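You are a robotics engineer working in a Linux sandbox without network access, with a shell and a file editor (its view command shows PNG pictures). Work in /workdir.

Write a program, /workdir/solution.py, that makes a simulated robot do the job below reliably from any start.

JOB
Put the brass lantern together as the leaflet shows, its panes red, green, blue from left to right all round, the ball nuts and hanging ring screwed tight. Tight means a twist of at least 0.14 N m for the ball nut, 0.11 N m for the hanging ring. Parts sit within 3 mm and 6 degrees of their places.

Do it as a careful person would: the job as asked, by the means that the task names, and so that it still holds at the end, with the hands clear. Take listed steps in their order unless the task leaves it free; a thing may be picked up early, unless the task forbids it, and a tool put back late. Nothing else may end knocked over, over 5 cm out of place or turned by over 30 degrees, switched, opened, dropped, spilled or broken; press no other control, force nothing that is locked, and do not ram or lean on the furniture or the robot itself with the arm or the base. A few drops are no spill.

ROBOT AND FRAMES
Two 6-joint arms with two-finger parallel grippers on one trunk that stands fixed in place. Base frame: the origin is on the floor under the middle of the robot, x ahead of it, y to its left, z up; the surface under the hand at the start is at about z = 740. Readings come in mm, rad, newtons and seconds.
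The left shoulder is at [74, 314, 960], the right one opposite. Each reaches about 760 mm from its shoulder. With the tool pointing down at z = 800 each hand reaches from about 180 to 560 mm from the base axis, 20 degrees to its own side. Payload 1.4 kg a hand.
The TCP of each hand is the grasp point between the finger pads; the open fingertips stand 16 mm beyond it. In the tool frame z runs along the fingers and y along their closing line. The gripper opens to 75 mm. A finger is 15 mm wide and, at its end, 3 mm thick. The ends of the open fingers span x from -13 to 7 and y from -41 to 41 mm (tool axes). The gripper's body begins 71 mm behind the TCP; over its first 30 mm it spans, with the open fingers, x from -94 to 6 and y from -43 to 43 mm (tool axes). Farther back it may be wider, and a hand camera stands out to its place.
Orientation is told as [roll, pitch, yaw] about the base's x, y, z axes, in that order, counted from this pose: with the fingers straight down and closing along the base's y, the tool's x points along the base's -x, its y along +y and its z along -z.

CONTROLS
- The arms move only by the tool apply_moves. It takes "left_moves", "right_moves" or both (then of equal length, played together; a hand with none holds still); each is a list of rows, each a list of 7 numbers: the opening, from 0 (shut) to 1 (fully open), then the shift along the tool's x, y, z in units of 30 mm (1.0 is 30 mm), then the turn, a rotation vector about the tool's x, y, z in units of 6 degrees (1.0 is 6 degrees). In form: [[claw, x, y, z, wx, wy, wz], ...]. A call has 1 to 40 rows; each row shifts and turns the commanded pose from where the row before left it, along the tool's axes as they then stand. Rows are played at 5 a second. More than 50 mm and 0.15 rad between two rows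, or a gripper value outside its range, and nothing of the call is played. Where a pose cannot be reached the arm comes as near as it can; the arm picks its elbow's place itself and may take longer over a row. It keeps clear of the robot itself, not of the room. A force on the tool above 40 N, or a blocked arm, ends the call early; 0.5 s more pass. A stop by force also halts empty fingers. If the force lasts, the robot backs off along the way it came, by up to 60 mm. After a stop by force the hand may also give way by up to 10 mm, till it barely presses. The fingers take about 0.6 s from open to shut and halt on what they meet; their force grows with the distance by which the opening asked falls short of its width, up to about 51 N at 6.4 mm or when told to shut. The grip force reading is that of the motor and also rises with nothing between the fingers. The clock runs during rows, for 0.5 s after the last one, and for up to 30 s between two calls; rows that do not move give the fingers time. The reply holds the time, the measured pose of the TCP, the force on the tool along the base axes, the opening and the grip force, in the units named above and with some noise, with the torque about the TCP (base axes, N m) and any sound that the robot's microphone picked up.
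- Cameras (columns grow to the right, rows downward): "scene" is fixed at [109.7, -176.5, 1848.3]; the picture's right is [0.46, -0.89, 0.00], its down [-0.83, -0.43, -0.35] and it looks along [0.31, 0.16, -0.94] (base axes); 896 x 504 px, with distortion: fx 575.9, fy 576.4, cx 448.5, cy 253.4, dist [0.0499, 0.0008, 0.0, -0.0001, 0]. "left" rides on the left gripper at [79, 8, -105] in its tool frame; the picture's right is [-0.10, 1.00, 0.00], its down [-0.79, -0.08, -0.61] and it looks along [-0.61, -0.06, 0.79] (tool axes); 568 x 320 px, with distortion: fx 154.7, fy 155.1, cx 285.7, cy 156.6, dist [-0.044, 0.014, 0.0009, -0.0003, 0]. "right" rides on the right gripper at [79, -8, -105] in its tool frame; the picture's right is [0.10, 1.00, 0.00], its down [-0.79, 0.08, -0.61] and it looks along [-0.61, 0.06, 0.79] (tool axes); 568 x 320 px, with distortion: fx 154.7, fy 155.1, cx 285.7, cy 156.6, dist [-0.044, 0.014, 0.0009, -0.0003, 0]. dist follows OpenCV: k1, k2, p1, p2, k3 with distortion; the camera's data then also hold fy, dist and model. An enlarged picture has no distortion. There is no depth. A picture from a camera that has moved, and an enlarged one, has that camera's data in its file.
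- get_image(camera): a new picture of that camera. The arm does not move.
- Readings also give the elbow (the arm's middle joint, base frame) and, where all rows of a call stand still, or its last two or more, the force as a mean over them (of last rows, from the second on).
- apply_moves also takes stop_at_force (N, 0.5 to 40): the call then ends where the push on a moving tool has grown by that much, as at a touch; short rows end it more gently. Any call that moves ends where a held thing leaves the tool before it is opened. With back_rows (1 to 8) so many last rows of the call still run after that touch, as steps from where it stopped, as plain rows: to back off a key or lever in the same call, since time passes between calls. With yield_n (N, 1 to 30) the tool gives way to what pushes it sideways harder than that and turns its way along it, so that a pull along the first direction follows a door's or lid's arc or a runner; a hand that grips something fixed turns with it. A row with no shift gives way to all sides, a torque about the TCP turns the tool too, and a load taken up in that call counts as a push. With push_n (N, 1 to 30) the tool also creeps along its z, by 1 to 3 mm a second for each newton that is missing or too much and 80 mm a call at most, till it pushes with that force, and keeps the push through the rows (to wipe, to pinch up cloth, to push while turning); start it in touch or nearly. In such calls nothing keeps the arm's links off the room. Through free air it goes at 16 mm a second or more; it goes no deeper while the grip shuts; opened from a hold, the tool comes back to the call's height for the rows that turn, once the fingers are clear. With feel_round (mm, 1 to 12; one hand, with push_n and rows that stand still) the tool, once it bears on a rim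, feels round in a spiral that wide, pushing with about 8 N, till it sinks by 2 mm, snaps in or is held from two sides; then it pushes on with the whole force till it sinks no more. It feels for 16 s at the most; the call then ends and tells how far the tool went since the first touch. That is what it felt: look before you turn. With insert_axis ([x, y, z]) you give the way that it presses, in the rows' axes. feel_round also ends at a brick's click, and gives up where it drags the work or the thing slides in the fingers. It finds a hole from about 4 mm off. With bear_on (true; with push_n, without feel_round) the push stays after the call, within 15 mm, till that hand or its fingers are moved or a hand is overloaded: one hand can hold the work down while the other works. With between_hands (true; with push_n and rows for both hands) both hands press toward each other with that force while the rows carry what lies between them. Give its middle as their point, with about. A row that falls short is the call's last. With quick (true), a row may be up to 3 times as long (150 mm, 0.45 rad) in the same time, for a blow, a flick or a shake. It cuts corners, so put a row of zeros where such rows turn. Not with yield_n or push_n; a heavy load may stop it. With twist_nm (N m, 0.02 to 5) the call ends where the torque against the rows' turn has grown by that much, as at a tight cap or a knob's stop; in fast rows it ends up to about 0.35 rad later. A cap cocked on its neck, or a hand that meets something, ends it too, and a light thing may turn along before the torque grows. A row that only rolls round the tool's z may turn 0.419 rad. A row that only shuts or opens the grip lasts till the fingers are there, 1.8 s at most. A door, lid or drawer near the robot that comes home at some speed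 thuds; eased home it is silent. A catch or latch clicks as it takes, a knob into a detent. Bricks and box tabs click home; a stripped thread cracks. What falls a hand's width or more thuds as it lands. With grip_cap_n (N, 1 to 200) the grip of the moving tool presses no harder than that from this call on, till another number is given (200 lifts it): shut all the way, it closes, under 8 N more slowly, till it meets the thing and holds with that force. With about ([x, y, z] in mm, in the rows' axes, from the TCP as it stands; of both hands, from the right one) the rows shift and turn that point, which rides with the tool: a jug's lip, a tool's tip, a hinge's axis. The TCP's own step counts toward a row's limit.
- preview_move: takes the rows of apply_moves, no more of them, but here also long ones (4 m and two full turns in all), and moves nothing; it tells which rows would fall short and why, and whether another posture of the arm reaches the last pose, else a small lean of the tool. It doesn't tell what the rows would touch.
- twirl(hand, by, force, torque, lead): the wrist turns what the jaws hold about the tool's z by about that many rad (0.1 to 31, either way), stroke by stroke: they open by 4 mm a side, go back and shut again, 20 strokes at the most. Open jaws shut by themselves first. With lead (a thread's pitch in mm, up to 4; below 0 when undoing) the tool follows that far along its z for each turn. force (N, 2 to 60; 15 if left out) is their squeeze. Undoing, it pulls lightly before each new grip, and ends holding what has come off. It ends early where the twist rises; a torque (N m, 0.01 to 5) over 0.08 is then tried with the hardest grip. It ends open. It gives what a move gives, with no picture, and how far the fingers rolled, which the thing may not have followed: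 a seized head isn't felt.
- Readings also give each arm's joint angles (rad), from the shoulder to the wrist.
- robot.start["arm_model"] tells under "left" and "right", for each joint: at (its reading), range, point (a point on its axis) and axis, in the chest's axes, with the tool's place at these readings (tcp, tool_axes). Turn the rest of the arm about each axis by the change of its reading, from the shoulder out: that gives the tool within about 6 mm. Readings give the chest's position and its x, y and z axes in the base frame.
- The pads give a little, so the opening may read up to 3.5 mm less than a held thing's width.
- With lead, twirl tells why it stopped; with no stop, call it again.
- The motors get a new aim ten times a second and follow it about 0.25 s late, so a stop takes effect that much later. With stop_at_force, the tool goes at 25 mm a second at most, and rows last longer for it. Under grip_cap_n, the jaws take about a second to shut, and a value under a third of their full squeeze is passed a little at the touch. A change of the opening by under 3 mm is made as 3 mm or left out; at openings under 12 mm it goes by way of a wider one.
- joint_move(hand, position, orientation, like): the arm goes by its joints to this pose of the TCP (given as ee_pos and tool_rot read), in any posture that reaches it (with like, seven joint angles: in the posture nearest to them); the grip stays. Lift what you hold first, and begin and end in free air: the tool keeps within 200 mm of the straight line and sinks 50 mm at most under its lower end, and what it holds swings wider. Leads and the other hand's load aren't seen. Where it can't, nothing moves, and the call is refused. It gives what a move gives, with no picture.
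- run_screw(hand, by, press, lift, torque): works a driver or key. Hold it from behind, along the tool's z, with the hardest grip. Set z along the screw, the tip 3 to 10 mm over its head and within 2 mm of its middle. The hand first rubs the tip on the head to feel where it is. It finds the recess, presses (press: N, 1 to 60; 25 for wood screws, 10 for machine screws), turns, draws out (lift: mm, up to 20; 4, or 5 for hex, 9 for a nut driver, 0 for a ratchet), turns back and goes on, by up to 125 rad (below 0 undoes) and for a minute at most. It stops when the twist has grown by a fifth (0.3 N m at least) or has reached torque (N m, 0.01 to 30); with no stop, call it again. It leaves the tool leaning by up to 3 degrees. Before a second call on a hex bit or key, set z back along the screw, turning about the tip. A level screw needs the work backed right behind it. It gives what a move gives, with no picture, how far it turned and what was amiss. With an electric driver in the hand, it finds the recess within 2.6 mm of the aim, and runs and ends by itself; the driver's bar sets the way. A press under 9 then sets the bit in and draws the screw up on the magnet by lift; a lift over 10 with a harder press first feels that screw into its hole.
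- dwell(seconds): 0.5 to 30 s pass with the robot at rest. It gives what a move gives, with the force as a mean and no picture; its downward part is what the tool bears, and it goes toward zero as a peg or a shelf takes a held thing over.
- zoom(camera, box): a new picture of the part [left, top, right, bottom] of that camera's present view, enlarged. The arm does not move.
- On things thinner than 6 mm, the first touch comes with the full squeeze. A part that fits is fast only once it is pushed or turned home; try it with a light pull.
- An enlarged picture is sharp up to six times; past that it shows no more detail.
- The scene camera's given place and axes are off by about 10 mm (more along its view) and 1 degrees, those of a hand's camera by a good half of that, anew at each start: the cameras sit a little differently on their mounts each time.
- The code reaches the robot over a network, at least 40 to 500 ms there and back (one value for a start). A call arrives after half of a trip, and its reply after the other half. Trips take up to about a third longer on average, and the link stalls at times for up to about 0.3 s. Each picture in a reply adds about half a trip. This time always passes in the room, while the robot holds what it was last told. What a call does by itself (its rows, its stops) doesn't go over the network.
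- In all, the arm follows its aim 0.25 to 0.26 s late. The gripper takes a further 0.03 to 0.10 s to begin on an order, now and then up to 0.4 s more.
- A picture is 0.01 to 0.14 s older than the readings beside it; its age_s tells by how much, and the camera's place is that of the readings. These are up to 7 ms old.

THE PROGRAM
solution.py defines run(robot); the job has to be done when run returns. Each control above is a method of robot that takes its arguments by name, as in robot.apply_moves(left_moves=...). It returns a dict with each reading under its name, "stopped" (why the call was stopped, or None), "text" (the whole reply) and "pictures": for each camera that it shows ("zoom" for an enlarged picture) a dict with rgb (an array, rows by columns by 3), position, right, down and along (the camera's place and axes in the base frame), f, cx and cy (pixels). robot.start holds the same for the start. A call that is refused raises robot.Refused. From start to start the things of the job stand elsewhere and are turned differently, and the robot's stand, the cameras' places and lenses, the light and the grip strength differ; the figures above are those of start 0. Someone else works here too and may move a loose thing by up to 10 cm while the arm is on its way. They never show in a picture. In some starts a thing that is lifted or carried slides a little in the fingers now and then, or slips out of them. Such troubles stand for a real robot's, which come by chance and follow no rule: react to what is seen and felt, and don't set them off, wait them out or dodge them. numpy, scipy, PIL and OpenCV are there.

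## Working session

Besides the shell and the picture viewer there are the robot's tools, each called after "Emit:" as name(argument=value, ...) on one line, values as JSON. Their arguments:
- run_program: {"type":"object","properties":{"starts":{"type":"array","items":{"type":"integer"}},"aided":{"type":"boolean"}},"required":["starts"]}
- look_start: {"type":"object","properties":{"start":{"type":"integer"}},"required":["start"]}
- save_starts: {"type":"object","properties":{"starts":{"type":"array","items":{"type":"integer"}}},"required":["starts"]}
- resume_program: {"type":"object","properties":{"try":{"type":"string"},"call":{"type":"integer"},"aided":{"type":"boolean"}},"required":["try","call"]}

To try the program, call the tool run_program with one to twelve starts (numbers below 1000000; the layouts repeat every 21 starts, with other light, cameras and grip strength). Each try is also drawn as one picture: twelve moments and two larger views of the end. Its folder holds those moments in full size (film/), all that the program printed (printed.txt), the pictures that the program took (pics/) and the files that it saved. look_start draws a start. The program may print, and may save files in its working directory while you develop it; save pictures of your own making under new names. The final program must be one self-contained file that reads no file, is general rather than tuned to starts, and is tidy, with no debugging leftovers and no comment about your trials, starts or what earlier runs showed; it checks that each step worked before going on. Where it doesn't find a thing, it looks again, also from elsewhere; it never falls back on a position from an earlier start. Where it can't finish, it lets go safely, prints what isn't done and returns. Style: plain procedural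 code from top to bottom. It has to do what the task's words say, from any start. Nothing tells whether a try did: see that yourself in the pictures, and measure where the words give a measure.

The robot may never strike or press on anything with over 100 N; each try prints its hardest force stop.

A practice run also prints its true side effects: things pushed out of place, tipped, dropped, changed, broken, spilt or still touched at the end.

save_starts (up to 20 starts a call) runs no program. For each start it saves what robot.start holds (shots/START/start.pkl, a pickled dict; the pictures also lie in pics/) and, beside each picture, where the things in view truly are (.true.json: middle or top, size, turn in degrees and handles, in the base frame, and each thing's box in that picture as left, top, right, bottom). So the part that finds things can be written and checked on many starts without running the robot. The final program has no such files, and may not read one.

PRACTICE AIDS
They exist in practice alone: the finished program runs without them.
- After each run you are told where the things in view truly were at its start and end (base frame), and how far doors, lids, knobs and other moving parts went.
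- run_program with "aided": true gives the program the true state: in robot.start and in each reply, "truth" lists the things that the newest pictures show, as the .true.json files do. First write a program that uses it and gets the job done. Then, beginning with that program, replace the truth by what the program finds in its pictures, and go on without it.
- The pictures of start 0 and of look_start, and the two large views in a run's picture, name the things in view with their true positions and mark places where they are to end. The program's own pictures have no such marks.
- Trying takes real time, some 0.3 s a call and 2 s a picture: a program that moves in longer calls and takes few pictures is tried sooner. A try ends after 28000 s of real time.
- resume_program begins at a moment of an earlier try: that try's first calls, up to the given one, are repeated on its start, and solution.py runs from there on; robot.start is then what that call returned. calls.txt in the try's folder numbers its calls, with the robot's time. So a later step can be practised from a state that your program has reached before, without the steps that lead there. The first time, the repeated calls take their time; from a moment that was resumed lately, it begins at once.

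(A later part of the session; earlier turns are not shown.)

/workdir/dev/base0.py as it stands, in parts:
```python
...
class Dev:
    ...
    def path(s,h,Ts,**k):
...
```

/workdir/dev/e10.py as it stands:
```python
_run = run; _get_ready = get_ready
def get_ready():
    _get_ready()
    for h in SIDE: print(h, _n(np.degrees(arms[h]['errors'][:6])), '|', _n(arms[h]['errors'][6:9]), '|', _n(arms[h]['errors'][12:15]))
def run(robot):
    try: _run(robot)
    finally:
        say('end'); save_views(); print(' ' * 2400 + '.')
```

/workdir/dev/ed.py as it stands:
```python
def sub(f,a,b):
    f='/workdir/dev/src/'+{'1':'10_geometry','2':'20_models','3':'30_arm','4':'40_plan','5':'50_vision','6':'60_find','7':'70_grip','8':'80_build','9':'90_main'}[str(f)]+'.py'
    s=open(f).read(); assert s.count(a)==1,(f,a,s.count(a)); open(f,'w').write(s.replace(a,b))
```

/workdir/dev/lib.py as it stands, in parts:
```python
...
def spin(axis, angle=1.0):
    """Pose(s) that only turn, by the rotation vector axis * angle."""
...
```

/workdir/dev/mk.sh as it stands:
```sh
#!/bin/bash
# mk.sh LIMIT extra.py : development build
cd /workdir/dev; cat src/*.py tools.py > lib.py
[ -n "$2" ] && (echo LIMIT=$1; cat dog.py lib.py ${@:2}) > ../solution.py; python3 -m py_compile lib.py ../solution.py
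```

```bash
cd /workdir/dev; sed -n '1,/^def sight_part/p' src/60_find.py; cat dog.py
```

```text
# ---------------------------------------------------------------- calibrating the arms on the frame

ERROR_SIZES = np.r_[np.array([1.5, 1.5, 1.5, 4, 2, 1.5]) * DEG, 12, 12, 6, np.array([0.5, 0.5, 0.3]) * DEG,
                    5, 5, 5, [0.5 * DEG] * 3]
FRAME_MIDDLE = shift(z=80)


def on_table(x, y, yaw):
    return shift(x, y, TABLE) @ spin(Z, yaw)


def middle_of(part):
    return (pose_of(part) @ shift(z=HEIGHT[part['kind']] / 2))[:3, 3]


def calibrate():
    """Finds the errors of both arms, and the frame's places, that explain all sightings of the frame."""
    sightings = job['sightings']

    def misfit(values):
        errors, places = values[:36].reshape(2, 18), values[36:].reshape(-1, 3)
        misses = [errors.ravel()]
        for hand, own in zip(SIDE, errors * ERROR_SIZES):
            if sightings[hand]:
                q, seen, stage = (np.array(column) for column in zip(*sightings[hand]))
                miss = inv(on_table(*places[stage].T) @ FRAME_MIDDLE) @ camera_pose(hand, q, own) @ seen @ FRAME_MIDDLE
                misses.append((untwist(miss) / np.repeat([0.7, 0.15 * DEG], 3)).ravel())
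        return np.concatenate(misses)

    guess = np.r_[np.ravel([arms[hand]['errors'] / ERROR_SIZES for hand in SIDE]), np.ravel(job['places'])]
    values = least_squares(misfit, guess, loss='soft_l1', f_scale=2, x_scale='jac', max_nfev=25).x
    for hand, own in zip(SIDE, values[:36].reshape(2, 18)):
        arms[hand]['errors'] = own * ERROR_SIZES
    job['places'] = list(values[36:].reshape(-1, 3))
    job['frame']['pose'] = on_table(*job['places'][-1])


def lantern():
    """The model of the frame with all that is built into it."""
    built = [moved(MODELS[part['kind']], part['seat']) for part in job['parts'] if 'seat' in part]
    return joined(MODELS['frame'], *built)


def match_frame(view, middle, reach, yaws):
    """The frame's pose as this view alone shows it, or None."""
    best = None
    poses = scan(view, job['frame'], middle, reach, on_table(0, 0, yaws), step=5.0)
    for pose in poses[:30:10]:
        pose, _ = climb([view], job['frame'], pose, np.r_[5, 5, 5, [2.5 * DEG] * 3], rounds=9)
        found = body(lantern(), pose, pose @ FRAME_MIDDLE, 10.0, 5 * DEG)
        fit([view], [found], shakes=[0.01])
        if best is None or found['score'] > best['score']:
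            best = found
        if best['score'] > 0.52:
            break
    return best['pose'] if best and best['score'] > 0.42 else None


def find_frame():
    """Looks over the table with either hand until the frame shows."""
    looks = ('left', 490, 0), ('right', 490, 0), ('left', 350, 150), ('right', 450, -250), ('left', 490, 250)
    for hand, x, y in looks * 2:
        spot = np.array([x, y, TABLE + 60])
        if arms[hand]['part'] is None and take_viewpoint(hand, spot, 380, (-0.5, 0.4 * SIDE[hand], 0.8), margin=40):
            pose = match_frame(snap(hand, spot, 230), spot, 220, around(48)[:8])
            if pose is not None:
                before = job['frame'].get('pose', pose)
                pose = max(pose @ CORNERS, key=lambda turned: turned[:3, 0] @ before[:3, 0])
                job['frame']['pose'], job['studs known'] = pose, False
                job['parts'][:1] = [job['frame']]
                return
        park(hand)
    raise RuntimeError('the frame was not found')


def sight_frame(hand, count):
    """Takes views of the frame from postures that differ as much as they can, and calibrates on them."""
    frame, sightings, views = job['frame'], job['sightings'][hand], []
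    for _ in range(count + 4):
        if len(views) == count:
            break
        middle, known = middle_of(frame), len(sightings) >= 3
        side = unit(shoulder(hand)[:3, 3] - middle) + Z * 0.6
        if not take_viewpoint(hand, middle, 280, side, 0.6, [q for q, _, _ in sightings], 25 if known else 40, [frame]):
            continue
        view = snap(hand, middle, 105 if known and views else 135)
        yaw = heading_of(frame['pose'][:3, 0])
        reach, yaws = (20, np.arange(-2, 3) * 4 * DEG) if known and views else (90, np.arange(-4, 4) * 7.5 * DEG)
        pose = match_frame(view, middle, reach, yaw + yaws)
        if pose is not None:
            sightings.append((view['q'], inv(view['camera']) @ pose, len(job['places']) - 1))
            views.append(view)
            calibrate()
    if len(views) < max(count - 2, 1):
        return False
    for view, (_, seen, _) in zip(views, sightings[-len(views):]):
        set_camera(view, frame['pose'] @ inv(seen))
    if not job['studs known']:
        turned = right_way_round(views, 'frame', frame['pose'])
        job['places'][-1][2], job['studs known'] = heading_of(turned[:3, 0]), True
        frame['pose'] = turned
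    del sightings[-len(views):]
    for view in views:
        set_camera(view, camera_pose(hand, view['q']))
        found = body(lantern(), frame['pose'], frame['pose'] @ FRAME_MIDDLE, 4.0, 5 * DEG)
        fit([view], [found], shakes=[0.01])
        sightings.append((view['q'], inv(view['camera']) @ found['pose'], len(job['places']) - 1))
    calibrate()
    return True


def set_camera(view, camera):
    view.update(camera=camera, blinds=apply(camera @ inv(view['camera']), view['blinds']))


def park(hand):
    travel(hand, shift(260, 420 * SIDE[hand], 975) @ DOWN)


def set_up(robot):
    job.update(robot=robot, readings=robot.start, parts=[], places=[], sightings={hand: [] for hand in SIDE},
               frame={'kind': 'frame', 'colour': 'brass'}, random=np.random.default_rng(0),
               room=[block(400, 900, 0, 900, shift(570)), block(200, 900, 0, 1100, shift(850))])
    job['studs known'] = False
    for hand in SIDE:
        picture = robot.start['pictures'][hand]
        camera = at(picture['position'])
        camera[:3, :3] = Rotation.from_matrix(np.c_[picture['right'], picture['down'], picture['along']]).as_matrix()
        x, y = combos(np.linspace(220, 380, 15), np.linspace(100, 500, 25) * SIDE[hand])
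        pixels = project(lens_of(picture), apply(inv(camera), np.c_[x, y, 0 * x + TABLE]))
        wood = np.median(sample(tints_of(picture['rgb']), pixels[None])[0], axis=0)
        arms[hand] = {'errors': np.zeros(18), 'mount': inv(read_pose(hand)) @ camera, 'picture': picture,
                      'wood': wood, 'opening': 75.0, 'part': None}
        restart(hand)


# ---------------------------------------------------------------- finding the loose parts

PARTS = ([('crown', 'brass'), ('dome', 'brass'), ('cup', 'brass'), ('candle', 'pink')]
         + [('pane', colour) for colour in ('red', 'green', 'blue')] * 2 + [('ring', 'brass')] + [('nut', 'brass')] * 3)
# The ways a part may rest: its tilt in degrees, its roll about its own axis, the headings to try, its lowest point.
RESTS = {
    'crown': [(0, 0, around(36)[:6], 14)],
    'dome': [(0, 0, around(24)[:4], 5)],
    'cup': [(0, 0, [0], 5)],
    'candle': [(0, 0, [0], 4), (90, 0, around(16), 4)],
    'pane': [(0, 0, around(24)[:12], 8)],
    'ring': [(0, 0, around(16)[:8], 4), (102, 90, around(24), 3), (95, 65, around(24), 1), (95, 115, around(24), 1)],
    'nut': [(0, 0, [0], 4), (88, 0, around(16), 4), (112, 0, around(16), 3)],
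}
# And the further ways after it has fallen.
FALLS = {
    'crown': [(0, 0, around(36)[:6], 3)],
    'dome': [(101, 30, around(24), 4), (120, 30, around(24), 4)],
    'cup': [(90, 0, around(16), 4)],
    'pane': [(90, 90, around(36)[:18], 4)],
}
ON_LANTERN = [(0, 0, around(36)[:6], level) for level in (POST_TOP, POST_TOP + 12)]
WOBBLE = {'pane': (1, 1, 5), 'crown': (2, 2, 4), 'nut': (10, 10, 10), 'ring': (10, 10, 10)}


def grounded(kind, poses, level):
    """The poses, with the part's middle over the origin and its lowest point at that level."""
    corners = apply(poses, MODELS[kind]['faces'].reshape(-1, 3))
    middles = apply(poses, [Z * HEIGHT[kind] / 2])[..., 0, :]
    return shift(-middles[..., 0], -middles[..., 1], level - corners[..., 2].min(-1)) @ poses


def on_lantern(part):
    return part['kind'] in ('crown', 'dome') and 'fallen' in part and middle_of(part)[2] > TABLE + POST_TOP - 20


def rests_of(part):
    kind = part['kind']
    ways = ON_LANTERN if on_lantern(part) else RESTS[kind] + FALLS.get(kind, []) * ('fallen' in part)
    return [grounded(kind, spin(Z, headings) @ spin(Y, tilt * DEG) @ spin(Z, roll * DEG), TABLE + level)
            for tilt, roll, headings, level in ways]


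def mask_out(views, part):
    """Takes the pixels of a known part out of the search for others."""
    for view in views:
        seen = 1 - cv2.dilate(cover(view, apply(pose_of(part), MODELS[part['kind']]['faces'])), np.ones((3, 3)))
        for mask in view['masks'].values():
            mask *= seen


def in_sight(view, part, pose):
    """The share of the part that lies in the picture and is not masked out."""
    points = MODELS[part['kind']]['faces'].mean(1)
    pixels = project(view['lens'], apply(inv(view['camera']) @ pose, points))
    return (sample(view['masks'][part['colour']], pixels[None]) != 0).mean()


def rating(views, part, pose):
    """The part's contrast at this pose, over the views that show it; and those views."""
    shares = [in_sight(view, part, pose) for view in views]
    showing = [view for view, share in zip(views, shares) if share > 0.5]
    total = sum(contrast(view, part, pose[None], probes(view, part, pose, 2.5))[0] for view in showing)
    return total / (sum(share for share in shares if share > 0.5) + 0.3 * (len(views) > 2) + 1e-3), showing


def match(views, part, spots, reach, least):
    """The part's fitted body near the spots, one for each view; None if nothing there has the least rating."""
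    kind, step = part['kind'], 4.0 if reach > 30 else 2.0
    wobble = np.maximum(WOBBLE.get(kind, (4, 4, 6)), 6 * ('fallen' in part)) * DEG
    guesses = [(*rating(views, part, pose), pose) for rests in rests_of(part) for view, spot in zip(views, spots)
               for pose in distinct(scan(view, part, spot, reach, rests, step), kind, 3)]
    climbed = [(least, [], None)]
    for score, showing, pose in sorted(guesses, key=lambda guess: -guess[0])[:10]:
        if showing and score > climbed[0][0] - 0.4:
            pose, _ = climb(showing, part, pose, np.r_[3, 3, 3, wobble])
            climbed = sorted(climbed + [(*rating(views, part, pose), pose)], key=lambda guess: -guess[0])
    fitted = []
    for score, showing, pose in climbed[:4]:
        if showing and score > max(climbed[0][0] - 0.15, least):
            found = resting_body(kind, pose, 4.0, 5 * DEG)
            fit(showing, [found], (5, 3, 2, 1.4, 1, 1), [1.0] * len(showing))
            fitted.append((found['score'] + 0.5 * score, found))
    return max(fitted, key=lambda each: each[0], default=(0, None))[1]


def resting_body(kind, pose, slack, turn):
    """A loose part to fit. The foot of a standing pane is hidden in its holder."""
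    found = loose_body(kind, pose, slack, turn)
    if kind == 'pane' and not lies(pose):
        upper = MODELS[kind]['edges'][..., 2].max(1) > 5
        found['model'] = {key: value if key == 'faces' else value[upper] for key, value in MODELS[kind].items()}
    return found


def distinct(poses, kind, count):
    """The first poses that are not merely small shifts of earlier ones."""
    kept = []
    ends = apply(poses, [(0, 0, 0), (0, 0, HEIGHT[kind])])
    for _ in range(count):
        if len(poses):
            kept.append(poses[0])
            far = norm(ends - ends[0], axis=2).max(1) > 14
            poses, ends = poses[far], ends[far]
    return kept


def survey(spots, side, parts, least):
    """Looks at the spots from that side and searches the pictures for the parts. Gives those not found."""
    views, seen = [], []
    for spot in spots:
        hand = 'left' if spot[1] > -30 else 'right'
        if arms[hand]['part'] is None and take_viewpoint(hand, spot, 350, side, 0.2):
            views.append(snap(hand, spot, 125))
            seen.append(spot)
    job['parts'] = [known for known in job['parts'] if not any(known is part for part in parts)]
    for known in job['parts']:
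        mask_out(views, known)
    missing = []
    for part in parts:
        found = match(views, part, seen, 190, least)
        if found and found['score'] > 0.4:
            part['pose'] = found['pose']
            job['parts'].append(part)
            mask_out(views, part)
        else:
            missing.append(part)
    return missing


def find_parts(missing):
    """Searches the whole table, row by row and ever less strictly."""
    for x, slope, least in ((490, 1.7, 0.45), (560, 1, 0.42), (380, 6, 0.38), (270, 6, 0.35), (490, 1.2, 0.25)):
        if missing:
            spots = [np.array([x, y, TABLE + 30]) for y in range(-520, 561, 135)]
            missing = survey(spots, (-1, 0, slope), missing, least)
    if missing:
        raise RuntimeError('not found: ' + ', '.join(part['kind'] for part in missing))


def map_room():
    """Replaces the unknown space over the table by the rack's holders, the leaflet and what lies behind."""
    panes = [part['pose'] for part in job['parts'] if part['kind'] == 'pane']
    x, y = np.median(panes, axis=0)[:2, 3]
    leaflet = shift(x + 115, y - 550, TABLE) @ spin(Y, 22 * DEG) @ shift(100)
    job.update(table_edge=x - 325,
               room=[block(100, 300, 0, 330, leaflet), block(200, 900, 0, 1100, shift(x + 470))]
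               + [block(23, 12, 0, 20, pose) for pose in panes])


def others_masked(view, part):
    for known in job['parts']:
        if known is not part and not any(known is arm['part'] for arm in arms.values()):
            mask_out([view], known)
    return view


def look_at(hand, part, reach):
    """Views from two sides of what lies within reach of the part's place."""
    middle, size, views = middle_of(part), SIZE[part['kind']], []
    toward = unit((shoulder(hand)[:3, 3] - middle) * (1, 1, 0))
    if part['kind'] == 'pane' and not lies(part['pose']):
        toward = part['pose'][:3, 1] * np.copysign(1, toward @ part['pose'][:3, 1])
    for turn in np.array([-1, 1]) * job['random'].uniform(0.6, 0.85):
        side = spin(Z, turn)[:3, :3] @ toward + 1.1 * Z
        if take_viewpoint(hand, middle, 165 + size + 0.7 * reach, side, 0.2, ignore=[part]):
            view = snap(hand, middle, size + min(reach, 130))
            views.append(view if on_lantern(part) else others_masked(view, part))
    return views


def sight_part(hand, part, reach, least):
import threading as _th, os as _os, signal as _sg, sys as _sys, faulthandler as _fh
_LIMIT=LIMIT
def _bark(*a): raise TimeoutError('watchdog')
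try:
    _sg.signal(_sg.SIGALRM,_bark);_sg.alarm(_LIMIT)
except Exception as _e: print('no alarm',_e)
_fh.dump_traceback_later(_LIMIT+40,exit=True,file=open('hang.txt','w'))
```

```bash
cd /workdir/dev; cat > p61.py <<'E'
from ed import sub
sub(2, '''            other = owner.get((b, a))
            if other is not None and normals[index] @ normals[other] < 0.99999:
                edges.append((a, b, index, other))
''', '''            twin = owner.get((b, a))
            if twin is not None and normals[index] @ normals[twin] < 0.99999:
                edges.append((a, b, index, twin))
''')
E
python3 p61.py; bash mk.sh 3600 log.py e10.py; awk 'length>120' src/*.py; python3 - <<'E'
import sys; sys.path.insert(0,'/workdir/dev')
from lib import *
print(spin(Z, 0.5/(0 or np.inf)).round(3), spin(Z, -0.5/26).round(3))
E
```

```text
[[1. 0. 0. 0.]
 [0. 1. 0. 0.]
 [0. 0. 1. 0.]
 [0. 0. 0. 1.]] [[ 1.    0.02  0.    0.  ]
 [-0.02  1.    0.    0.  ]
 [ 0.    0.    1.    0.  ]
 [ 0.    0.    0.    1.  ]]
```

Emit:
run_program(starts=[137,138,139,140,141,142,143,144,145,146,147,148])

```text
start 137: the program ran to its end; ended at 1890 s after 1001 calls; force stops 0; side effects: none; picture: runs/031_start137/film.png
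truly, at the start (base frame, mm): lantern frame middle [530.0, -70.0, 818.0], turned -90.0 degrees; lantern pane middle [455.0, 260.0, 803.0], turned -90.0 degrees; lantern pane middle [455.0, 175.0, 803.0], turned -90.0 degrees; lantern pane middle [535.0, 260.0, 803.0], turned -90.0 degrees; lantern pane middle [455.0, 90.0, 803.0], turned -90.0 degrees; lantern pane middle [535.0, 175.0, 803.0], turned -90.0 degrees; lantern pane middle [535.0, 90.0, 803.0], turned -90.0 degrees; candle cup middle [433.0, -197.0, 760.0], turned 140.0 degrees; lantern candle middle [552.0, -217.0, 780.0], turned -89.0 degrees; crown plate middle [513.0, -485.0, 760.0], turned -89.0 degrees; lantern dome middle [511.0, -325.0, 795.0], turned -59.0 degrees; ball nut middle [371.0, 369.0, 750.0], turned -66.0 degrees; ball nut middle [457.0, 424.0, 751.0], turned 96.0 degrees; ball nut middle [535.0, 356.0, 759.0], turned -106.0 degrees; hanging ring middle [548.0, 415.0, 751.0], turned 61.0 degrees; lantern parts board middle [512.0, -378.0, 748.0], turned -89.0 degrees
truly, at the end (base frame, mm): lantern frame middle [285.0, 103.0, 818.0], turned -94.0 degrees; lantern pane middle [340.0, 99.0, 823.0], turned -94.0 degrees; lantern pane middle [316.0, 148.0, 823.0], turned -34.0 degrees; lantern pane middle [308.0, 53.0, 823.0], turned 25.0 degrees; lantern pane middle [230.0, 107.0, 823.0], turned -95.0 degrees; lantern pane middle [254.0, 58.0, 823.0], turned -35.0 degrees; lantern pane middle [261.0, 153.0, 823.0], turned 25.0 degrees; candle cup middle [284.0, 103.0, 780.0], turned -132.0 degrees; lantern candle middle [284.0, 102.0, 804.0], turned -110.0 degrees; crown plate middle [285.0, 103.0, 884.0], turned 26.0 degrees; lantern dome middle [285.0, 103.0, 928.0], turned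 -37.0 degrees; ball nut middle [342.0, 130.0, 902.0], turned 62.0 degrees; ball nut middle [232.0, 139.0, 902.0], turned -81.0 degrees; ball nut middle [280.0, 40.0, 902.0], turned -110.0 degrees; hanging ring middle [285.0, 103.0, 993.0], turned -157.0 degrees; lantern parts board middle [511.0, -377.0, 748.0], turned -89.0 degrees
truly, parts that move: water pump slides from 0 (shut) to 24 (open) mm: -0 at the start, -0 to -0 on the way, -0 at the end
 WIDE
[999 1882s r3272 c114] SEATED ring
The lantern is put together.
[1001 1890s r3280 c114] end
                                                                                                                                                                                                                                                                                                                                                                                                                                                                                                                                                                                                                                                                                                                                                                                                                                                                                                                                                                                                                                                                                                                                                                                                                                                                                                                                                                                                                                                                                                                                                                                                                                                                                                                                                                                                                                                                                                                 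                                                                                                                                                                                                                                                                                                                                                                                                                                                                                                                                                                               .

start 138: the program ran to its end; ended at 1697 s after 860 calls; force stops 0; side effects: none; picture: runs/031_start138/film.png
truly, at the start (base frame, mm): lantern frame middle [530.0, -120.0, 818.0], turned -90.0 degrees; lantern pane middle [455.0, 210.0, 803.0], turned -90.0 degrees; lantern pane middle [455.0, 125.0, 803.0], turned -90.0 degrees; lantern pane middle [535.0, 210.0, 803.0], turned -90.0 degrees; lantern pane middle [455.0, 40.0, 803.0], turned -90.0 degrees; lantern pane middle [535.0, 125.0, 803.0], turned -90.0 degrees; lantern pane middle [535.0, 40.0, 803.0], turned -90.0 degrees; candle cup middle [444.0, -245.0, 760.0], turned -68.0 degrees; lantern candle middle [426.0, -373.0, 780.0], turned 50.0 degrees; crown plate middle [495.0, -538.0, 760.0], turned -90.0 degrees; lantern dome middle [533.0, -382.0, 795.0], turned 66.0 degrees; ball nut middle [450.0, 280.0, 762.0], turned -90.0 degrees; ball nut middle [450.0, 335.0, 762.0], turned -90.0 degrees; hanging ring middle [540.0, 339.0, 756.0], turned -7.0 degrees; pane rack board middle [495.0, 180.0, 754.0], turned -90.0 degrees; lantern parts board middle [495.0, -430.0, 748.0], turned -90.0 degrees
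truly, at the end (base frame, mm): lantern frame middle [291.0, 98.0, 818.0], turned -84.0 degrees; lantern pane middle [346.0, 104.0, 823.0], turned -83.0 degrees; lantern pane middle [313.0, 148.0, 823.0], turned -24.0 degrees; lantern pane middle [324.0, 54.0, 823.0], turned 36.0 degrees; lantern pane middle [236.0, 92.0, 823.0], turned -84.0 degrees; lantern pane middle [268.0, 48.0, 823.0], turned -23.0 degrees; lantern pane middle [258.0, 143.0, 823.0], turned 36.0 degrees; candle cup middle [291.0, 98.0, 780.0], turned 34.0 degrees; lantern candle middle [290.0, 98.0, 804.0], turned 64.0 degrees; crown plate middle [291.0, 99.0, 884.0], turned 36.0 degrees; lantern dome middle [291.0, 99.0, 928.0], turned 94.0 degrees; ball nut middle [342.0, 136.0, 902.0], turned -73.0 degrees; ball nut middle [233.0, 124.0, 902.0], turned -92.0 degrees; ball nut middle [298.0, 35.0, 902.0], turned -152.0 degrees; hanging ring middle [291.0, 99.0, 993.0], turned -160.0 degrees; lantern parts board middle [495.0, -430.0, 748.0], turned -90.0 degrees
truly, parts that move: water pump slides from 0 (shut) to 24 (open) mm: -0 at the start, -0 to -0 on the way, -0 at the end
9/46/45 
[858 1688s r3030 c96] SEATED ring
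The lantern is put together.
[860 1696s r3041 c97] end
                                                                                                                                                                                                                                                                                                                                                                                                                                                                                                                                                                                                                                                                                                                                                                                                                                                                                                                                                                                                                                                                                                                                                                                                                                                                                                                                                                                                                                                                                                                                                                                                                                                                                                                                                                                                                                                                                                                                                                                                                                                                                                                                                                                                                                                                                                                                                                                                                                         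                                                       .

start 139: the program ran to its end; ended at 1456 s after 897 calls; force stops 0; side effects: none; picture: runs/031_start139/film.png
truly, at the start (base frame, mm): lantern frame middle [525.0, 14.0, 818.0], turned 92.0 degrees; lantern pane middle [455.0, 360.0, 803.0], turned -90.0 degrees; lantern pane middle [455.0, 275.0, 803.0], turned -90.0 degrees; lantern pane middle [535.0, 360.0, 803.0], turned -90.0 degrees; lantern pane middle [455.0, 190.0, 803.0], turned -90.0 degrees; lantern pane middle [535.0, 275.0, 803.0], turned -90.0 degrees; lantern pane middle [535.0, 190.0, 803.0], turned -90.0 degrees; candle cup middle [442.0, -130.0, 760.0], turned -87.0 degrees; lantern candle middle [528.0, -126.0, 780.0], turned -87.0 degrees; crown plate middle [498.0, -395.0, 760.0], turned -87.0 degrees; lantern dome middle [490.0, -234.0, 795.0], turned -57.0 degrees; ball nut middle [472.0, 434.0, 759.0], turned -105.0 degrees; ball nut middle [463.0, 496.0, 759.0], turned -45.0 degrees; ball nut middle [525.0, 430.0, 762.0], turned -90.0 degrees; hanging ring middle [565.0, 482.0, 755.0], turned 144.0 degrees; lantern parts board middle [493.0, -287.0, 748.0], turned -87.0 degrees
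truly, at the end (base frame, mm): lantern frame middle [292.0, 103.0, 818.0], turned 95.0 degrees; lantern pane middle [324.0, 58.0, 823.0], turned 35.0 degrees; lantern pane middle [270.0, 53.0, 823.0], turned 156.0 degrees; lantern pane middle [261.0, 148.0, 823.0], turned 35.0 degrees; lantern pane middle [238.0, 98.0, 823.0], turned -85.0 degrees; lantern pane middle [315.0, 152.0, 823.0], turned -24.0 degrees; candle cup middle [292.0, 102.0, 780.0], turned -46.0 degrees; lantern candle middle [293.0, 102.0, 804.0], turned -80.0 degrees; crown plate middle [293.0, 103.0, 884.0], turned 95.0 degrees; lantern dome middle [293.0, 103.0, 928.0], turned 33.0 degrees; ball nut middle [286.0, 166.0, 902.0], turned -99.0 degrees; ball nut middle [240.0, 66.0, 902.0], turned -169.0 degrees; ball nut middle [350.0, 76.0, 902.0], turned -55.0 degrees; hanging ring middle [293.0, 103.0, 993.0], turned -162.0 degrees; pane rack board middle [495.0, 330.0, 754.0], turned -90.0 degrees; lantern parts board middle [493.0, -287.0, 748.0], turned -87.0 degrees
3/59/58 
[895 1448s r2675 c92] SEATED ring
The lantern is put together.
[897 1456s r2685 c93] end
                                                                                                                                                                                                                                                                                                                                                                                                                                                                                                                                                                                                                                                                                                                                                                                                                                                                                                                                                                                                                                                                                                                                                                                                                                                                                    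                                                                                                                                                                                                                                                                                                                                                                                                                                                                                                                                                                                                                                                                                                                                                                                                                                                                                                                                                                                                                                                                                                                                                                                                            .

start 140: the program ran to its end; ended at 1508 s after 895 calls; force stops 0; side effects: none; picture: runs/031_start140/film.png
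truly, at the start (base frame, mm): lantern frame middle [530.0, -70.0, 818.0], turned -90.0 degrees; lantern pane middle [455.0, 260.0, 803.0], turned -90.0 degrees; lantern pane middle [455.0, 175.0, 803.0], turned -90.0 degrees; lantern pane middle [535.0, 260.0, 803.0], turned -90.0 degrees; lantern pane middle [455.0, 90.0, 803.0], turned -90.0 degrees; lantern pane middle [535.0, 175.0, 803.0], turned -90.0 degrees; lantern pane middle [535.0, 90.0, 803.0], turned -90.0 degrees; candle cup middle [554.0, -337.0, 760.0], turned -36.0 degrees; lantern candle middle [532.0, -216.0, 780.0], turned -91.0 degrees; crown plate middle [483.0, -483.0, 760.0], turned -91.0 degrees; lantern dome middle [460.0, -314.0, 795.0], turned 82.0 degrees; ball nut middle [397.0, 336.0, 750.0], turned 179.0 degrees; ball nut middle [450.0, 385.0, 762.0], turned -90.0 degrees; ball nut middle [606.0, 363.0, 751.0], turned 11.0 degrees; hanging ring middle [567.0, 425.0, 749.0], turned -69.0 degrees; lantern parts board middle [485.0, -375.0, 748.0], turned -91.0 degrees
truly, at the end (base frame, mm): lantern frame middle [296.0, 103.0, 818.0], turned -88.0 degrees; lantern pane middle [351.0, 106.0, 823.0], turned -88.0 degrees; lantern pane middle [322.0, 152.0, 823.0], turned -28.0 degrees; lantern pane middle [325.0, 56.0, 823.0], turned 32.0 degrees; lantern pane middle [241.0, 101.0, 823.0], turned -88.0 degrees; lantern pane middle [270.0, 54.0, 823.0], turned -27.0 degrees; lantern pane middle [266.0, 150.0, 823.0], turned 32.0 degrees; candle cup middle [296.0, 104.0, 780.0], turned 56.0 degrees; lantern candle middle [296.0, 104.0, 804.0], turned -1.0 degrees; crown plate middle [296.0, 104.0, 884.0], turned 32.0 degrees; lantern dome middle [296.0, 104.0, 928.0], turned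 -150.0 degrees; ball nut middle [349.0, 137.0, 902.0], turned -116.0 degrees; ball nut middle [239.0, 133.0, 902.0], turned -92.0 degrees; ball nut middle [298.0, 40.0, 902.0], turned 17.0 degrees; hanging ring middle [296.0, 104.0, 993.0], turned -151.0 degrees; lantern parts board middle [485.0, -375.0, 748.0], turned -91.0 degrees
truly, parts that move: water pump slides from 0 (shut) to 24 (open) mm: -0 at the start, -0 to -0 on the way, -0 at the end
54/58 
[893 1499s r2979 c104] SEATED ring
The lantern is put together.
[895 1508s r2989 c105] end
                                                                                                                                                                                                                                                                                                                                                                                                                                                                                                                                                                                                                                                                                                                                                                                                                                                                                                                                                                                                                                                                                                                                                                                                                                                                                                                                                                                                                                                                                                                                                                                                                                                                                                                                                                                                                                                                                                                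                                                                                                                                                                                                                                                                                                                                                                                                                                                                                                                                                                                .

start 141: the program ran to its end; ended at 1466 s after 881 calls; force stops 0; side effects: none; picture: runs/031_start141/film.png
truly, at the start (base frame, mm): lantern frame middle [530.0, -70.0, 818.0], turned -90.0 degrees; lantern pane middle [455.0, 260.0, 803.0], turned -90.0 degrees; lantern pane middle [455.0, 175.0, 803.0], turned -90.0 degrees; lantern pane middle [535.0, 260.0, 803.0], turned -90.0 degrees; lantern pane middle [455.0, 90.0, 803.0], turned -90.0 degrees; lantern pane middle [535.0, 175.0, 803.0], turned -90.0 degrees; lantern pane middle [535.0, 90.0, 803.0], turned -90.0 degrees; candle cup middle [427.0, -192.0, 760.0], turned 68.0 degrees; lantern candle middle [538.0, -220.0, 780.0], turned -90.0 degrees; crown plate middle [495.0, -488.0, 760.0], turned -90.0 degrees; lantern dome middle [495.0, -327.0, 795.0], turned -60.0 degrees; ball nut middle [450.0, 330.0, 762.0], turned -90.0 degrees; ball nut middle [450.0, 385.0, 762.0], turned -90.0 degrees; ball nut middle [546.0, 320.0, 759.0], turned 155.0 degrees; hanging ring middle [534.0, 410.0, 752.0], turned -172.0 degrees; lantern parts board middle [495.0, -380.0, 748.0], turned -90.0 degrees
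truly, at the end (base frame, mm): lantern frame middle [283.0, 105.0, 818.0], turned -97.0 degrees; lantern pane middle [338.0, 98.0, 823.0], turned -97.0 degrees; lantern pane middle [317.0, 149.0, 823.0], turned -37.0 degrees; lantern pane middle [304.0, 54.0, 823.0], turned 23.0 degrees; lantern pane middle [229.0, 112.0, 823.0], turned -97.0 degrees; lantern pane middle [250.0, 60.0, 823.0], turned -37.0 degrees; lantern pane middle [262.0, 156.0, 823.0], turned 23.0 degrees; candle cup middle [284.0, 106.0, 780.0], turned 159.0 degrees; lantern candle middle [284.0, 105.0, 804.0], turned -111.0 degrees; crown plate middle [284.0, 105.0, 884.0], turned 23.0 degrees; lantern dome middle [284.0, 105.0, 928.0], turned 21.0 degrees; ball nut middle [342.0, 129.0, 902.0], turned -104.0 degrees; ball nut middle [233.0, 143.0, 902.0], turned -118.0 degrees; ball nut middle [276.0, 42.0, 902.0], turned -84.0 degrees; hanging ring middle [284.0, 105.0, 993.0], turned -159.0 degrees; lantern parts board middle [495.0, -380.0, 748.0], turned -90.0 degrees
truly, parts that move: water pump slides from 0 (shut) to 24 (open) mm: -0 at the start, -0 to -0 on the way, -0 at the end
0/53/52 
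[879 1458s r2856 c91] SEATED ring
The lantern is put together.
[881 1466s r2867 c92] end
                                                                                                                                                                                                                                                                                                                                                                                                                                                                                                                                                                                                                                                                                                                                                                                                                                                                                                                                                                                                                                                                                                                                                                                                                                                                                                                                                                                                                                                                                                                                                                                                                                                                                                                                                                                                                                                                                                                                                                                                                                                                                                                                                                                                                                                                                                                                                                                                       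                                                                                         .

start 142: the program ran to its end; ended at 1784 s after 858 calls; force stops 0; side effects: none; picture: runs/031_start142/film.png
truly, at the start (base frame, mm): lantern frame middle [530.0, -20.0, 818.0], turned -90.0 degrees; lantern pane middle [455.0, 310.0, 803.0], turned -90.0 degrees; lantern pane middle [455.0, 225.0, 803.0], turned -90.0 degrees; lantern pane middle [535.0, 310.0, 803.0], turned -90.0 degrees; lantern pane middle [455.0, 140.0, 803.0], turned -90.0 degrees; lantern pane middle [535.0, 225.0, 803.0], turned -90.0 degrees; lantern pane middle [535.0, 140.0, 803.0], turned -90.0 degrees; candle cup middle [467.0, -174.0, 760.0], turned -93.0 degrees; lantern candle middle [538.0, -170.0, 780.0], turned -90.0 degrees; crown plate middle [495.0, -438.0, 760.0], turned -90.0 degrees; lantern dome middle [519.0, -281.0, 795.0], turned -48.0 degrees; ball nut middle [471.0, 389.0, 759.0], turned -171.0 degrees; ball nut middle [466.0, 457.0, 759.0], turned -18.0 degrees; ball nut middle [525.0, 380.0, 762.0], turned -90.0 degrees; hanging ring middle [563.0, 420.0, 754.0], turned -78.0 degrees; lantern parts board middle [495.0, -330.0, 748.0], turned -90.0 degrees
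truly, at the end (base frame, mm): lantern frame middle [285.0, 98.0, 818.0], turned -81.0 degrees; lantern pane middle [339.0, 107.0, 823.0], turned -80.0 degrees; lantern pane middle [304.0, 150.0, 823.0], turned -20.0 degrees; lantern pane middle [320.0, 56.0, 823.0], turned 39.0 degrees; lantern pane middle [230.0, 89.0, 823.0], turned -81.0 degrees; lantern pane middle [265.0, 47.0, 823.0], turned -20.0 degrees; candle cup middle [284.0, 98.0, 780.0], turned 17.0 degrees; lantern candle middle [284.0, 98.0, 804.0], turned -99.0 degrees; crown plate middle [285.0, 99.0, 884.0], turned 39.0 degrees; lantern dome middle [284.0, 99.0, 928.0], turned -23.0 degrees; ball nut middle [334.0, 138.0, 902.0], turned -118.0 degrees; ball nut middle [225.0, 121.0, 902.0], turned -108.0 degrees; ball nut middle [295.0, 35.0, 902.0], turned -138.0 degrees; hanging ring middle [284.0, 99.0, 993.0], turned -157.0 degrees; lantern parts board middle [495.0, -331.0, 748.0], turned -90.0 degrees; pane rack board middle [495.0, 280.0, 754.0], turned -90.0 degrees
truly, parts that move: water pump slides from 0 (shut) to 24 (open) mm: -0 at the start, -0 to -0 on the way, -0 at the end
4/45/48 
[856 1775s r3348 c96] SEATED ring
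The lantern is put together.
[858 1783s r3357 c97] end
                                                                                                                                                                                                                                                                                                                                                                                                                                                                                                                                                                                                                                                                                                                                                                                                                                                                                                                                                                                                                                                                                                                                                                                                                                                                                                                                                                                                                                                                                                                                                                                                                                                                                                                                                                                                                                                                                                                                                                                                                                                                                                                                                                                                                                                                                                                                                                                                                                         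                                                       .

start 143: the program ran to its end; ended at 1635 s after 865 calls; force stops 0; side effects: none; picture: runs/031_start143/film.png
truly, at the start (base frame, mm): lantern frame middle [530.0, -20.0, 818.0], turned -90.0 degrees; lantern pane middle [455.0, 310.0, 803.0], turned -90.0 degrees; lantern pane middle [455.0, 225.0, 803.0], turned -90.0 degrees; lantern pane middle [535.0, 310.0, 803.0], turned -90.0 degrees; lantern pane middle [455.0, 140.0, 803.0], turned -90.0 degrees; lantern pane middle [535.0, 225.0, 803.0], turned -90.0 degrees; lantern pane middle [535.0, 140.0, 803.0], turned -90.0 degrees; candle cup middle [436.0, -152.0, 760.0], turned 70.0 degrees; lantern candle middle [549.0, -166.0, 780.0], turned -90.0 degrees; crown plate middle [505.0, -434.0, 760.0], turned -90.0 degrees; lantern dome middle [505.0, -273.0, 795.0], turned -60.0 degrees; ball nut middle [450.0, 380.0, 762.0], turned -90.0 degrees; ball nut middle [498.0, 393.0, 759.0], turned -128.0 degrees; ball nut middle [558.0, 371.0, 759.0], turned 149.0 degrees; hanging ring middle [546.0, 471.0, 749.0], turned 91.0 degrees; lantern parts board middle [505.0, -326.0, 748.0], turned -90.0 degrees
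truly, at the end (base frame, mm): lantern frame middle [279.0, 99.0, 818.0], turned -79.0 degrees; lantern pane middle [297.0, 152.0, 823.0], turned -19.0 degrees; lantern pane middle [316.0, 58.0, 823.0], turned -139.0 degrees; lantern pane middle [225.0, 88.0, 823.0], turned -78.0 degrees; lantern pane middle [262.0, 47.0, 823.0], turned -18.0 degrees; lantern pane middle [243.0, 141.0, 823.0], turned 41.0 degrees; candle cup middle [280.0, 100.0, 780.0], turned 173.0 degrees; lantern candle middle [280.0, 100.0, 804.0], turned -19.0 degrees; crown plate middle [279.0, 100.0, 884.0], turned 41.0 degrees; lantern dome middle [279.0, 100.0, 928.0], turned -21.0 degrees; ball nut middle [327.0, 141.0, 902.0], turned -111.0 degrees; ball nut middle [219.0, 120.0, 902.0], turned -134.0 degrees; ball nut middle [292.0, 37.0, 902.0], turned -110.0 degrees; hanging ring middle [279.0, 100.0, 993.0], turned -155.0 degrees; lantern parts board middle [505.0, -325.0, 748.0], turned -90.0 degrees; pane rack board middle [495.0, 279.0, 754.0], turned -90.0 degrees
truly, parts that move: water pump slides from 0 (shut) to 24 (open) mm: -0 at the start, -0 to -0 on the way, -0 at the end
2/46/48 
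[863 1626s r2933 c97] SEATED ring
The lantern is put together.
[865 1634s r2942 c97] end
                                                                                                                                                                                                                                                                                                                                                                                                                                                                                                                                                                                                                                                                                                                                                                                                                                                                                                                                                                                                                                                                                                                                                                                                                                                                                                                                                                                                                                                                                                                                                                                                                                                                                                                                                                                                                                                                                                                                                                                                                                                                                                                                                                                                                                                                                                                                                                                                       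                                                                                         .

start 144: the program ran to its end; ended at 1655 s after 865 calls; force stops 0; side effects: none; picture: runs/031_start144/film.png
truly, at the start (base frame, mm): lantern frame middle [530.0, 30.0, 818.0], turned -90.0 degrees; lantern pane middle [455.0, 360.0, 803.0], turned -90.0 degrees; lantern pane middle [455.0, 275.0, 803.0], turned -90.0 degrees; lantern pane middle [535.0, 360.0, 803.0], turned -90.0 degrees; lantern pane middle [455.0, 190.0, 803.0], turned -90.0 degrees; lantern pane middle [535.0, 275.0, 803.0], turned -90.0 degrees; lantern pane middle [535.0, 190.0, 803.0], turned -90.0 degrees; candle cup middle [439.0, -107.0, 760.0], turned 156.0 degrees; lantern candle middle [538.0, -120.0, 780.0], turned -90.0 degrees; crown plate middle [495.0, -388.0, 760.0], turned -90.0 degrees; lantern dome middle [495.0, -227.0, 795.0], turned -60.0 degrees; ball nut middle [450.0, 430.0, 762.0], turned -90.0 degrees; ball nut middle [412.0, 486.0, 754.0], turned -165.0 degrees; ball nut middle [525.0, 430.0, 762.0], turned -90.0 degrees; hanging ring middle [541.0, 466.0, 756.0], turned -5.0 degrees; lantern parts board middle [495.0, -280.0, 748.0], turned -90.0 degrees
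truly, at the end (base frame, mm): lantern frame middle [277.0, 102.0, 818.0], turned -83.0 degrees; lantern pane middle [332.0, 109.0, 823.0], turned -82.0 degrees; lantern pane middle [299.0, 153.0, 823.0], turned -23.0 degrees; lantern pane middle [310.0, 58.0, 823.0], turned -143.0 degrees; lantern pane middle [223.0, 95.0, 823.0], turned 98.0 degrees; lantern pane middle [256.0, 51.0, 823.0], turned -23.0 degrees; lantern pane middle [244.0, 146.0, 823.0], turned 37.0 degrees; candle cup middle [277.0, 102.0, 780.0], turned -96.0 degrees; lantern candle middle [277.0, 101.0, 804.0], turned -25.0 degrees; crown plate middle [277.0, 101.0, 884.0], turned 37.0 degrees; lantern dome middle [277.0, 102.0, 928.0], turned -26.0 degrees; ball nut middle [219.0, 127.0, 902.0], turned -118.0 degrees; ball nut middle [328.0, 140.0, 902.0], turned -156.0 degrees; ball nut middle [285.0, 39.0, 902.0], turned -170.0 degrees; hanging ring middle [277.0, 102.0, 993.0], turned -157.0 degrees; pane rack board middle [495.0, 330.0, 754.0], turned -90.0 degrees
0/53/45 
[863 1646s r2935 c94] SEATED ring
The lantern is put together.
[865 1654s r2943 c95] end
                                                                                                                                                                                                                                                                                                                                                                                                                                                                                                                                                                                                                                                                                                                                                                                                                                                                                                                                                                                                                                                                                                                                                                                                                                                                                      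                                                                                                                                                                                                                                                                                                                                                                                                                                                                                                                                                                                                                                                                                                                                                                                                                                                                                                                                                                                                                                                                                                                                                                                                          .

start 145: the program ran to its end; ended at 1826 s after 876 calls; force stops 0; side effects: none; picture: runs/031_start145/film.png
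truly, at the start (base frame, mm): lantern frame middle [530.0, -120.0, 818.0], turned -90.0 degrees; lantern pane middle [455.0, 210.0, 803.0], turned -90.0 degrees; lantern pane middle [455.0, 125.0, 803.0], turned -90.0 degrees; lantern pane middle [535.0, 210.0, 803.0], turned -90.0 degrees; lantern pane middle [455.0, 40.0, 803.0], turned -90.0 degrees; lantern pane middle [535.0, 125.0, 803.0], turned -90.0 degrees; lantern pane middle [535.0, 40.0, 803.0], turned -90.0 degrees; candle cup middle [453.0, -274.0, 760.0], turned -92.0 degrees; lantern candle middle [529.0, -303.0, 780.0], turned 71.0 degrees; crown plate middle [488.0, -543.0, 760.0], turned -92.0 degrees; lantern dome middle [438.0, -367.0, 795.0], turned -84.0 degrees; ball nut middle [409.0, 317.0, 754.0], turned 133.0 degrees; ball nut middle [393.0, 341.0, 751.0], turned -166.0 degrees; ball nut middle [469.0, 284.0, 759.0], turned -157.0 degrees; hanging ring middle [525.0, 335.0, 774.0], turned -90.0 degrees; lantern parts board middle [491.0, -435.0, 748.0], turned -92.0 degrees
truly, at the end (base frame, mm): lantern frame middle [288.0, 95.0, 818.0], turned -84.0 degrees; lantern pane middle [343.0, 101.0, 823.0], turned 97.0 degrees; lantern pane middle [310.0, 145.0, 823.0], turned -23.0 degrees; lantern pane middle [320.0, 50.0, 823.0], turned 36.0 degrees; lantern pane middle [233.0, 89.0, 823.0], turned -84.0 degrees; lantern pane middle [265.0, 44.0, 823.0], turned -24.0 degrees; lantern pane middle [256.0, 140.0, 823.0], turned 36.0 degrees; candle cup middle [288.0, 95.0, 780.0], turned 14.0 degrees; lantern candle middle [288.0, 94.0, 804.0], turned 72.0 degrees; crown plate middle [288.0, 95.0, 884.0], turned 36.0 degrees; lantern dome middle [288.0, 95.0, 928.0], turned -86.0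 degrees; ball nut middle [230.0, 121.0, 902.0], turned -163.0 degrees; ball nut middle [339.0, 132.0, 902.0], turned 121.0 degrees; ball nut middle [294.0, 32.0, 902.0], turned -162.0 degrees; hanging ring middle [288.0, 95.0, 993.0], turned 20.0 degrees; lantern parts board middle [491.0, -435.0, 748.0], turned -92.0 degrees
truly, parts that move: water pump slides from 0 (shut) to 24 (open) mm: -0 at the start, -0 to -0 on the way, -0 at the end
42/47 
[874 1817s r3191 c100] SEATED ring
The lantern is put together.
[876 1825s r3199 c101] end
                                                                                                                                                                                                                                                                                                                                                                                                                                                                                                                                                                                                                                                                                                                                                                                                                                                                                                                                                                                                                                                                                                                                                                                                                                                                                                                                                                                                                                                                                                                                                                                                                                                                                                                                                                                                                                                                                                                        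                                                                                                                                                                                                                                                                                                                                                                                                                                                                                                                                                                        .

start 146: the program ran to its end; ended at 1885 s after 901 calls; force stops 0; side effects: none; picture: runs/031_start146/film.png
truly, at the start (base frame, mm): lantern frame middle [530.0, -20.0, 818.0], turned -90.0 degrees; lantern pane middle [455.0, 310.0, 803.0], turned -90.0 degrees; lantern pane middle [455.0, 225.0, 803.0], turned -90.0 degrees; lantern pane middle [535.0, 310.0, 803.0], turned -90.0 degrees; lantern pane middle [455.0, 140.0, 803.0], turned -90.0 degrees; lantern pane middle [535.0, 225.0, 803.0], turned -90.0 degrees; lantern pane middle [535.0, 140.0, 803.0], turned -90.0 degrees; candle cup middle [452.0, -170.0, 760.0], turned -90.0 degrees; lantern candle middle [568.0, -166.0, 780.0], turned 156.0 degrees; crown plate middle [495.0, -438.0, 760.0], turned -90.0 degrees; lantern dome middle [495.0, -277.0, 795.0], turned -60.0 degrees; ball nut middle [431.0, 379.0, 759.0], turned -68.0 degrees; ball nut middle [450.0, 435.0, 762.0], turned -90.0 degrees; ball nut middle [633.0, 347.0, 750.0], turned 173.0 degrees; hanging ring middle [530.0, 407.0, 756.0], turned -102.0 degrees; lantern parts board middle [495.0, -330.0, 748.0], turned -90.0 degrees
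truly, at the end (base frame, mm): lantern frame middle [287.0, 102.0, 818.0], turned -91.0 degrees; lantern pane middle [342.0, 101.0, 823.0], turned -91.0 degrees; lantern pane middle [316.0, 149.0, 823.0], turned 149.0 degrees; lantern pane middle [313.0, 54.0, 823.0], turned -152.0 degrees; lantern pane middle [232.0, 103.0, 823.0], turned -91.0 degrees; lantern pane middle [259.0, 55.0, 823.0], turned -31.0 degrees; lantern pane middle [261.0, 150.0, 823.0], turned 29.0 degrees; candle cup middle [287.0, 103.0, 780.0], turned 6.0 degrees; lantern candle middle [287.0, 102.0, 804.0], turned -147.0 degrees; crown plate middle [287.0, 102.0, 884.0], turned 29.0 degrees; lantern dome middle [287.0, 102.0, 928.0], turned 26.0 degrees; ball nut middle [343.0, 132.0, 902.0], turned -130.0 degrees; ball nut middle [233.0, 135.0, 902.0], turned -114.0 degrees; ball nut middle [286.0, 38.0, 902.0], turned -106.0 degrees; hanging ring middle [287.0, 102.0, 993.0], turned -153.0 degrees; lantern parts board middle [494.0, -330.0, 748.0], turned -90.0 degrees
truly, parts that move: water pump slides from 0 (shut) to 24 (open) mm: -0 at the start, -0 to -0 on the way, -0 at the end
60/58 
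[899 1876s r3459 c108] SEATED ring
The lantern is put together.
[901 1885s r3467 c109] end
                                                                                                                                                                                                                                                                                                                                                                                                                                                                                                                                                                                                                                                                                                                                                                                                                                                                                                                                                                                                                                                                                                                                                                                                                                                                                                                                                                                                                                                                                                                                                                                                                                                                                                                                                                                                                                                                                                                                                                                                                                                                                                                                                                                                                                                                                                                                                                                                     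                                                                                           .

start 147: the program ran to its end; ended at 1581 s after 928 calls; force stops 0; side effects: none; picture: runs/031_start147/film.png
truly, at the start (base frame, mm): lantern frame middle [530.0, 30.0, 818.0], turned -90.0 degrees; lantern pane middle [455.0, 360.0, 803.0], turned -90.0 degrees; lantern pane middle [455.0, 275.0, 803.0], turned -90.0 degrees; lantern pane middle [535.0, 360.0, 803.0], turned -90.0 degrees; lantern pane middle [455.0, 190.0, 803.0], turned -90.0 degrees; lantern pane middle [535.0, 275.0, 803.0], turned -90.0 degrees; lantern pane middle [535.0, 190.0, 803.0], turned -90.0 degrees; candle cup middle [476.0, -120.0, 760.0], turned -22.0 degrees; lantern candle middle [538.0, -120.0, 780.0], turned -90.0 degrees; crown plate middle [495.0, -388.0, 760.0], turned -90.0 degrees; lantern dome middle [495.0, -227.0, 795.0], turned -60.0 degrees; ball nut middle [450.0, 430.0, 762.0], turned -90.0 degrees; ball nut middle [364.0, 485.0, 750.0], turned -14.0 degrees; ball nut middle [538.0, 467.0, 759.0], turned 164.0 degrees; hanging ring middle [545.0, 516.0, 751.0], turned 66.0 degrees; lantern parts board middle [495.0, -280.0, 748.0], turned -90.0 degrees
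truly, at the end (base frame, mm): lantern frame middle [278.0, 99.0, 818.0], turned -82.0 degrees; lantern pane middle [333.0, 107.0, 823.0], turned -82.0 degrees; lantern pane middle [298.0, 150.0, 823.0], turned -22.0 degrees; lantern pane middle [312.0, 55.0, 823.0], turned -142.0 degrees; lantern pane middle [224.0, 91.0, 823.0], turned 98.0 degrees; lantern pane middle [257.0, 49.0, 823.0], turned -22.0 degrees; candle cup middle [278.0, 99.0, 780.0], turned 83.0 degrees; lantern candle middle [278.0, 99.0, 804.0], turned -15.0 degrees; crown plate middle [277.0, 99.0, 884.0], turned 38.0 degrees; lantern dome middle [277.0, 99.0, 928.0], turned 36.0 degrees; ball nut middle [219.0, 123.0, 902.0], turned -100.0 degrees; ball nut middle [328.0, 138.0, 902.0], turned -54.0 degrees; ball nut middle [287.0, 36.0, 902.0], turned -155.0 degrees; hanging ring middle [277.0, 99.0, 993.0], turned -159.0 degrees; pane rack board middle [495.0, 330.0, 754.0], turned -90.0 degrees; lantern parts board middle [495.0, -280.0, 748.0], turned -90.0 degrees
48/49 
[926 1573s r2844 c104] SEATED ring
The lantern is put together.
[928 1581s r2854 c105] end
                                                                                                                                                                                                                                                                                                                                                                                                                                                                                                                                                                                                                                                                                                                                                                                                                                                                                                                                                                                                                                                                                                                                                                                                                                                                                      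                                                                                                                                                                                                                                                                                                                                                                                                                                                                                                                                                                                                                                                                                                                                                                                                                                                                                                                                                                                                                                                                                                                                                                                                          .

start 148: the program ran to its end; ended at 1759 s after 882 calls; force stops 0; side effects: none; picture: runs/031_start148/film.png
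truly, at the start (base frame, mm): lantern frame middle [530.0, 30.0, 818.0], turned -90.0 degrees; lantern pane middle [455.0, 360.0, 803.0], turned -90.0 degrees; lantern pane middle [455.0, 275.0, 803.0], turned -90.0 degrees; lantern pane middle [535.0, 360.0, 803.0], turned -90.0 degrees; lantern pane middle [455.0, 190.0, 803.0], turned -90.0 degrees; lantern pane middle [535.0, 275.0, 803.0], turned -90.0 degrees; lantern pane middle [535.0, 190.0, 803.0], turned -90.0 degrees; candle cup middle [452.0, -120.0, 760.0], turned -90.0 degrees; lantern candle middle [538.0, -120.0, 780.0], turned -90.0 degrees; crown plate middle [495.0, -388.0, 760.0], turned -90.0 degrees; lantern dome middle [403.0, -223.0, 794.0], turned -132.0 degrees; ball nut middle [450.0, 430.0, 762.0], turned -90.0 degrees; ball nut middle [470.0, 473.0, 759.0], turned -121.0 degrees; ball nut middle [575.0, 408.0, 759.0], turned -56.0 degrees; hanging ring middle [581.0, 463.0, 751.0], turned -16.0 degrees; lantern parts board middle [495.0, -280.0, 748.0], turned -90.0 degrees
truly, at the end (base frame, mm): lantern frame middle [286.0, 99.0, 818.0], turned -92.0 degrees; lantern pane middle [315.0, 146.0, 823.0], turned -32.0 degrees; lantern pane middle [311.0, 50.0, 823.0], turned -152.0 degrees; lantern pane middle [231.0, 101.0, 823.0], turned -93.0 degrees; lantern pane middle [256.0, 52.0, 823.0], turned -32.0 degrees; lantern pane middle [261.0, 148.0, 823.0], turned 28.0 degrees; candle cup middle [287.0, 99.0, 780.0], turned 0.0 degrees; lantern candle middle [286.0, 98.0, 804.0], turned -91.0 degrees; crown plate middle [286.0, 99.0, 884.0], turned 27.0 degrees; lantern dome middle [286.0, 99.0, 928.0], turned -155.0 degrees; ball nut middle [342.0, 128.0, 902.0], turned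 -73.0 degrees; ball nut middle [232.0, 133.0, 902.0], turned -129.0 degrees; ball nut middle [283.0, 35.0, 902.0], turned -118.0 degrees; hanging ring middle [286.0, 99.0, 993.0], turned -154.0 degrees; pane rack board middle [495.0, 330.0, 754.0], turned -90.0 degrees; lantern parts board middle [495.0, -280.0, 748.0], turned -90.0 degrees
3/45/45 
[880 1750s r3061 c96] SEATED ring
The lantern is put together.
[882 1759s r3072 c97] end
                                                                                                                                                                                                                                                                                                                                                                                                                                                                                                                                                                                                                                                                                                                                                                                                                                                                                                                                                                                                                                                                                                                                                                                                                                                                                                                                                                                                                                                                                                                                                                                                                                                                                                                                                                                                                                                                                                                                                                                                                                      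                                                                                                                                                                                                                                                                                                                                                                                                                                                          .
```

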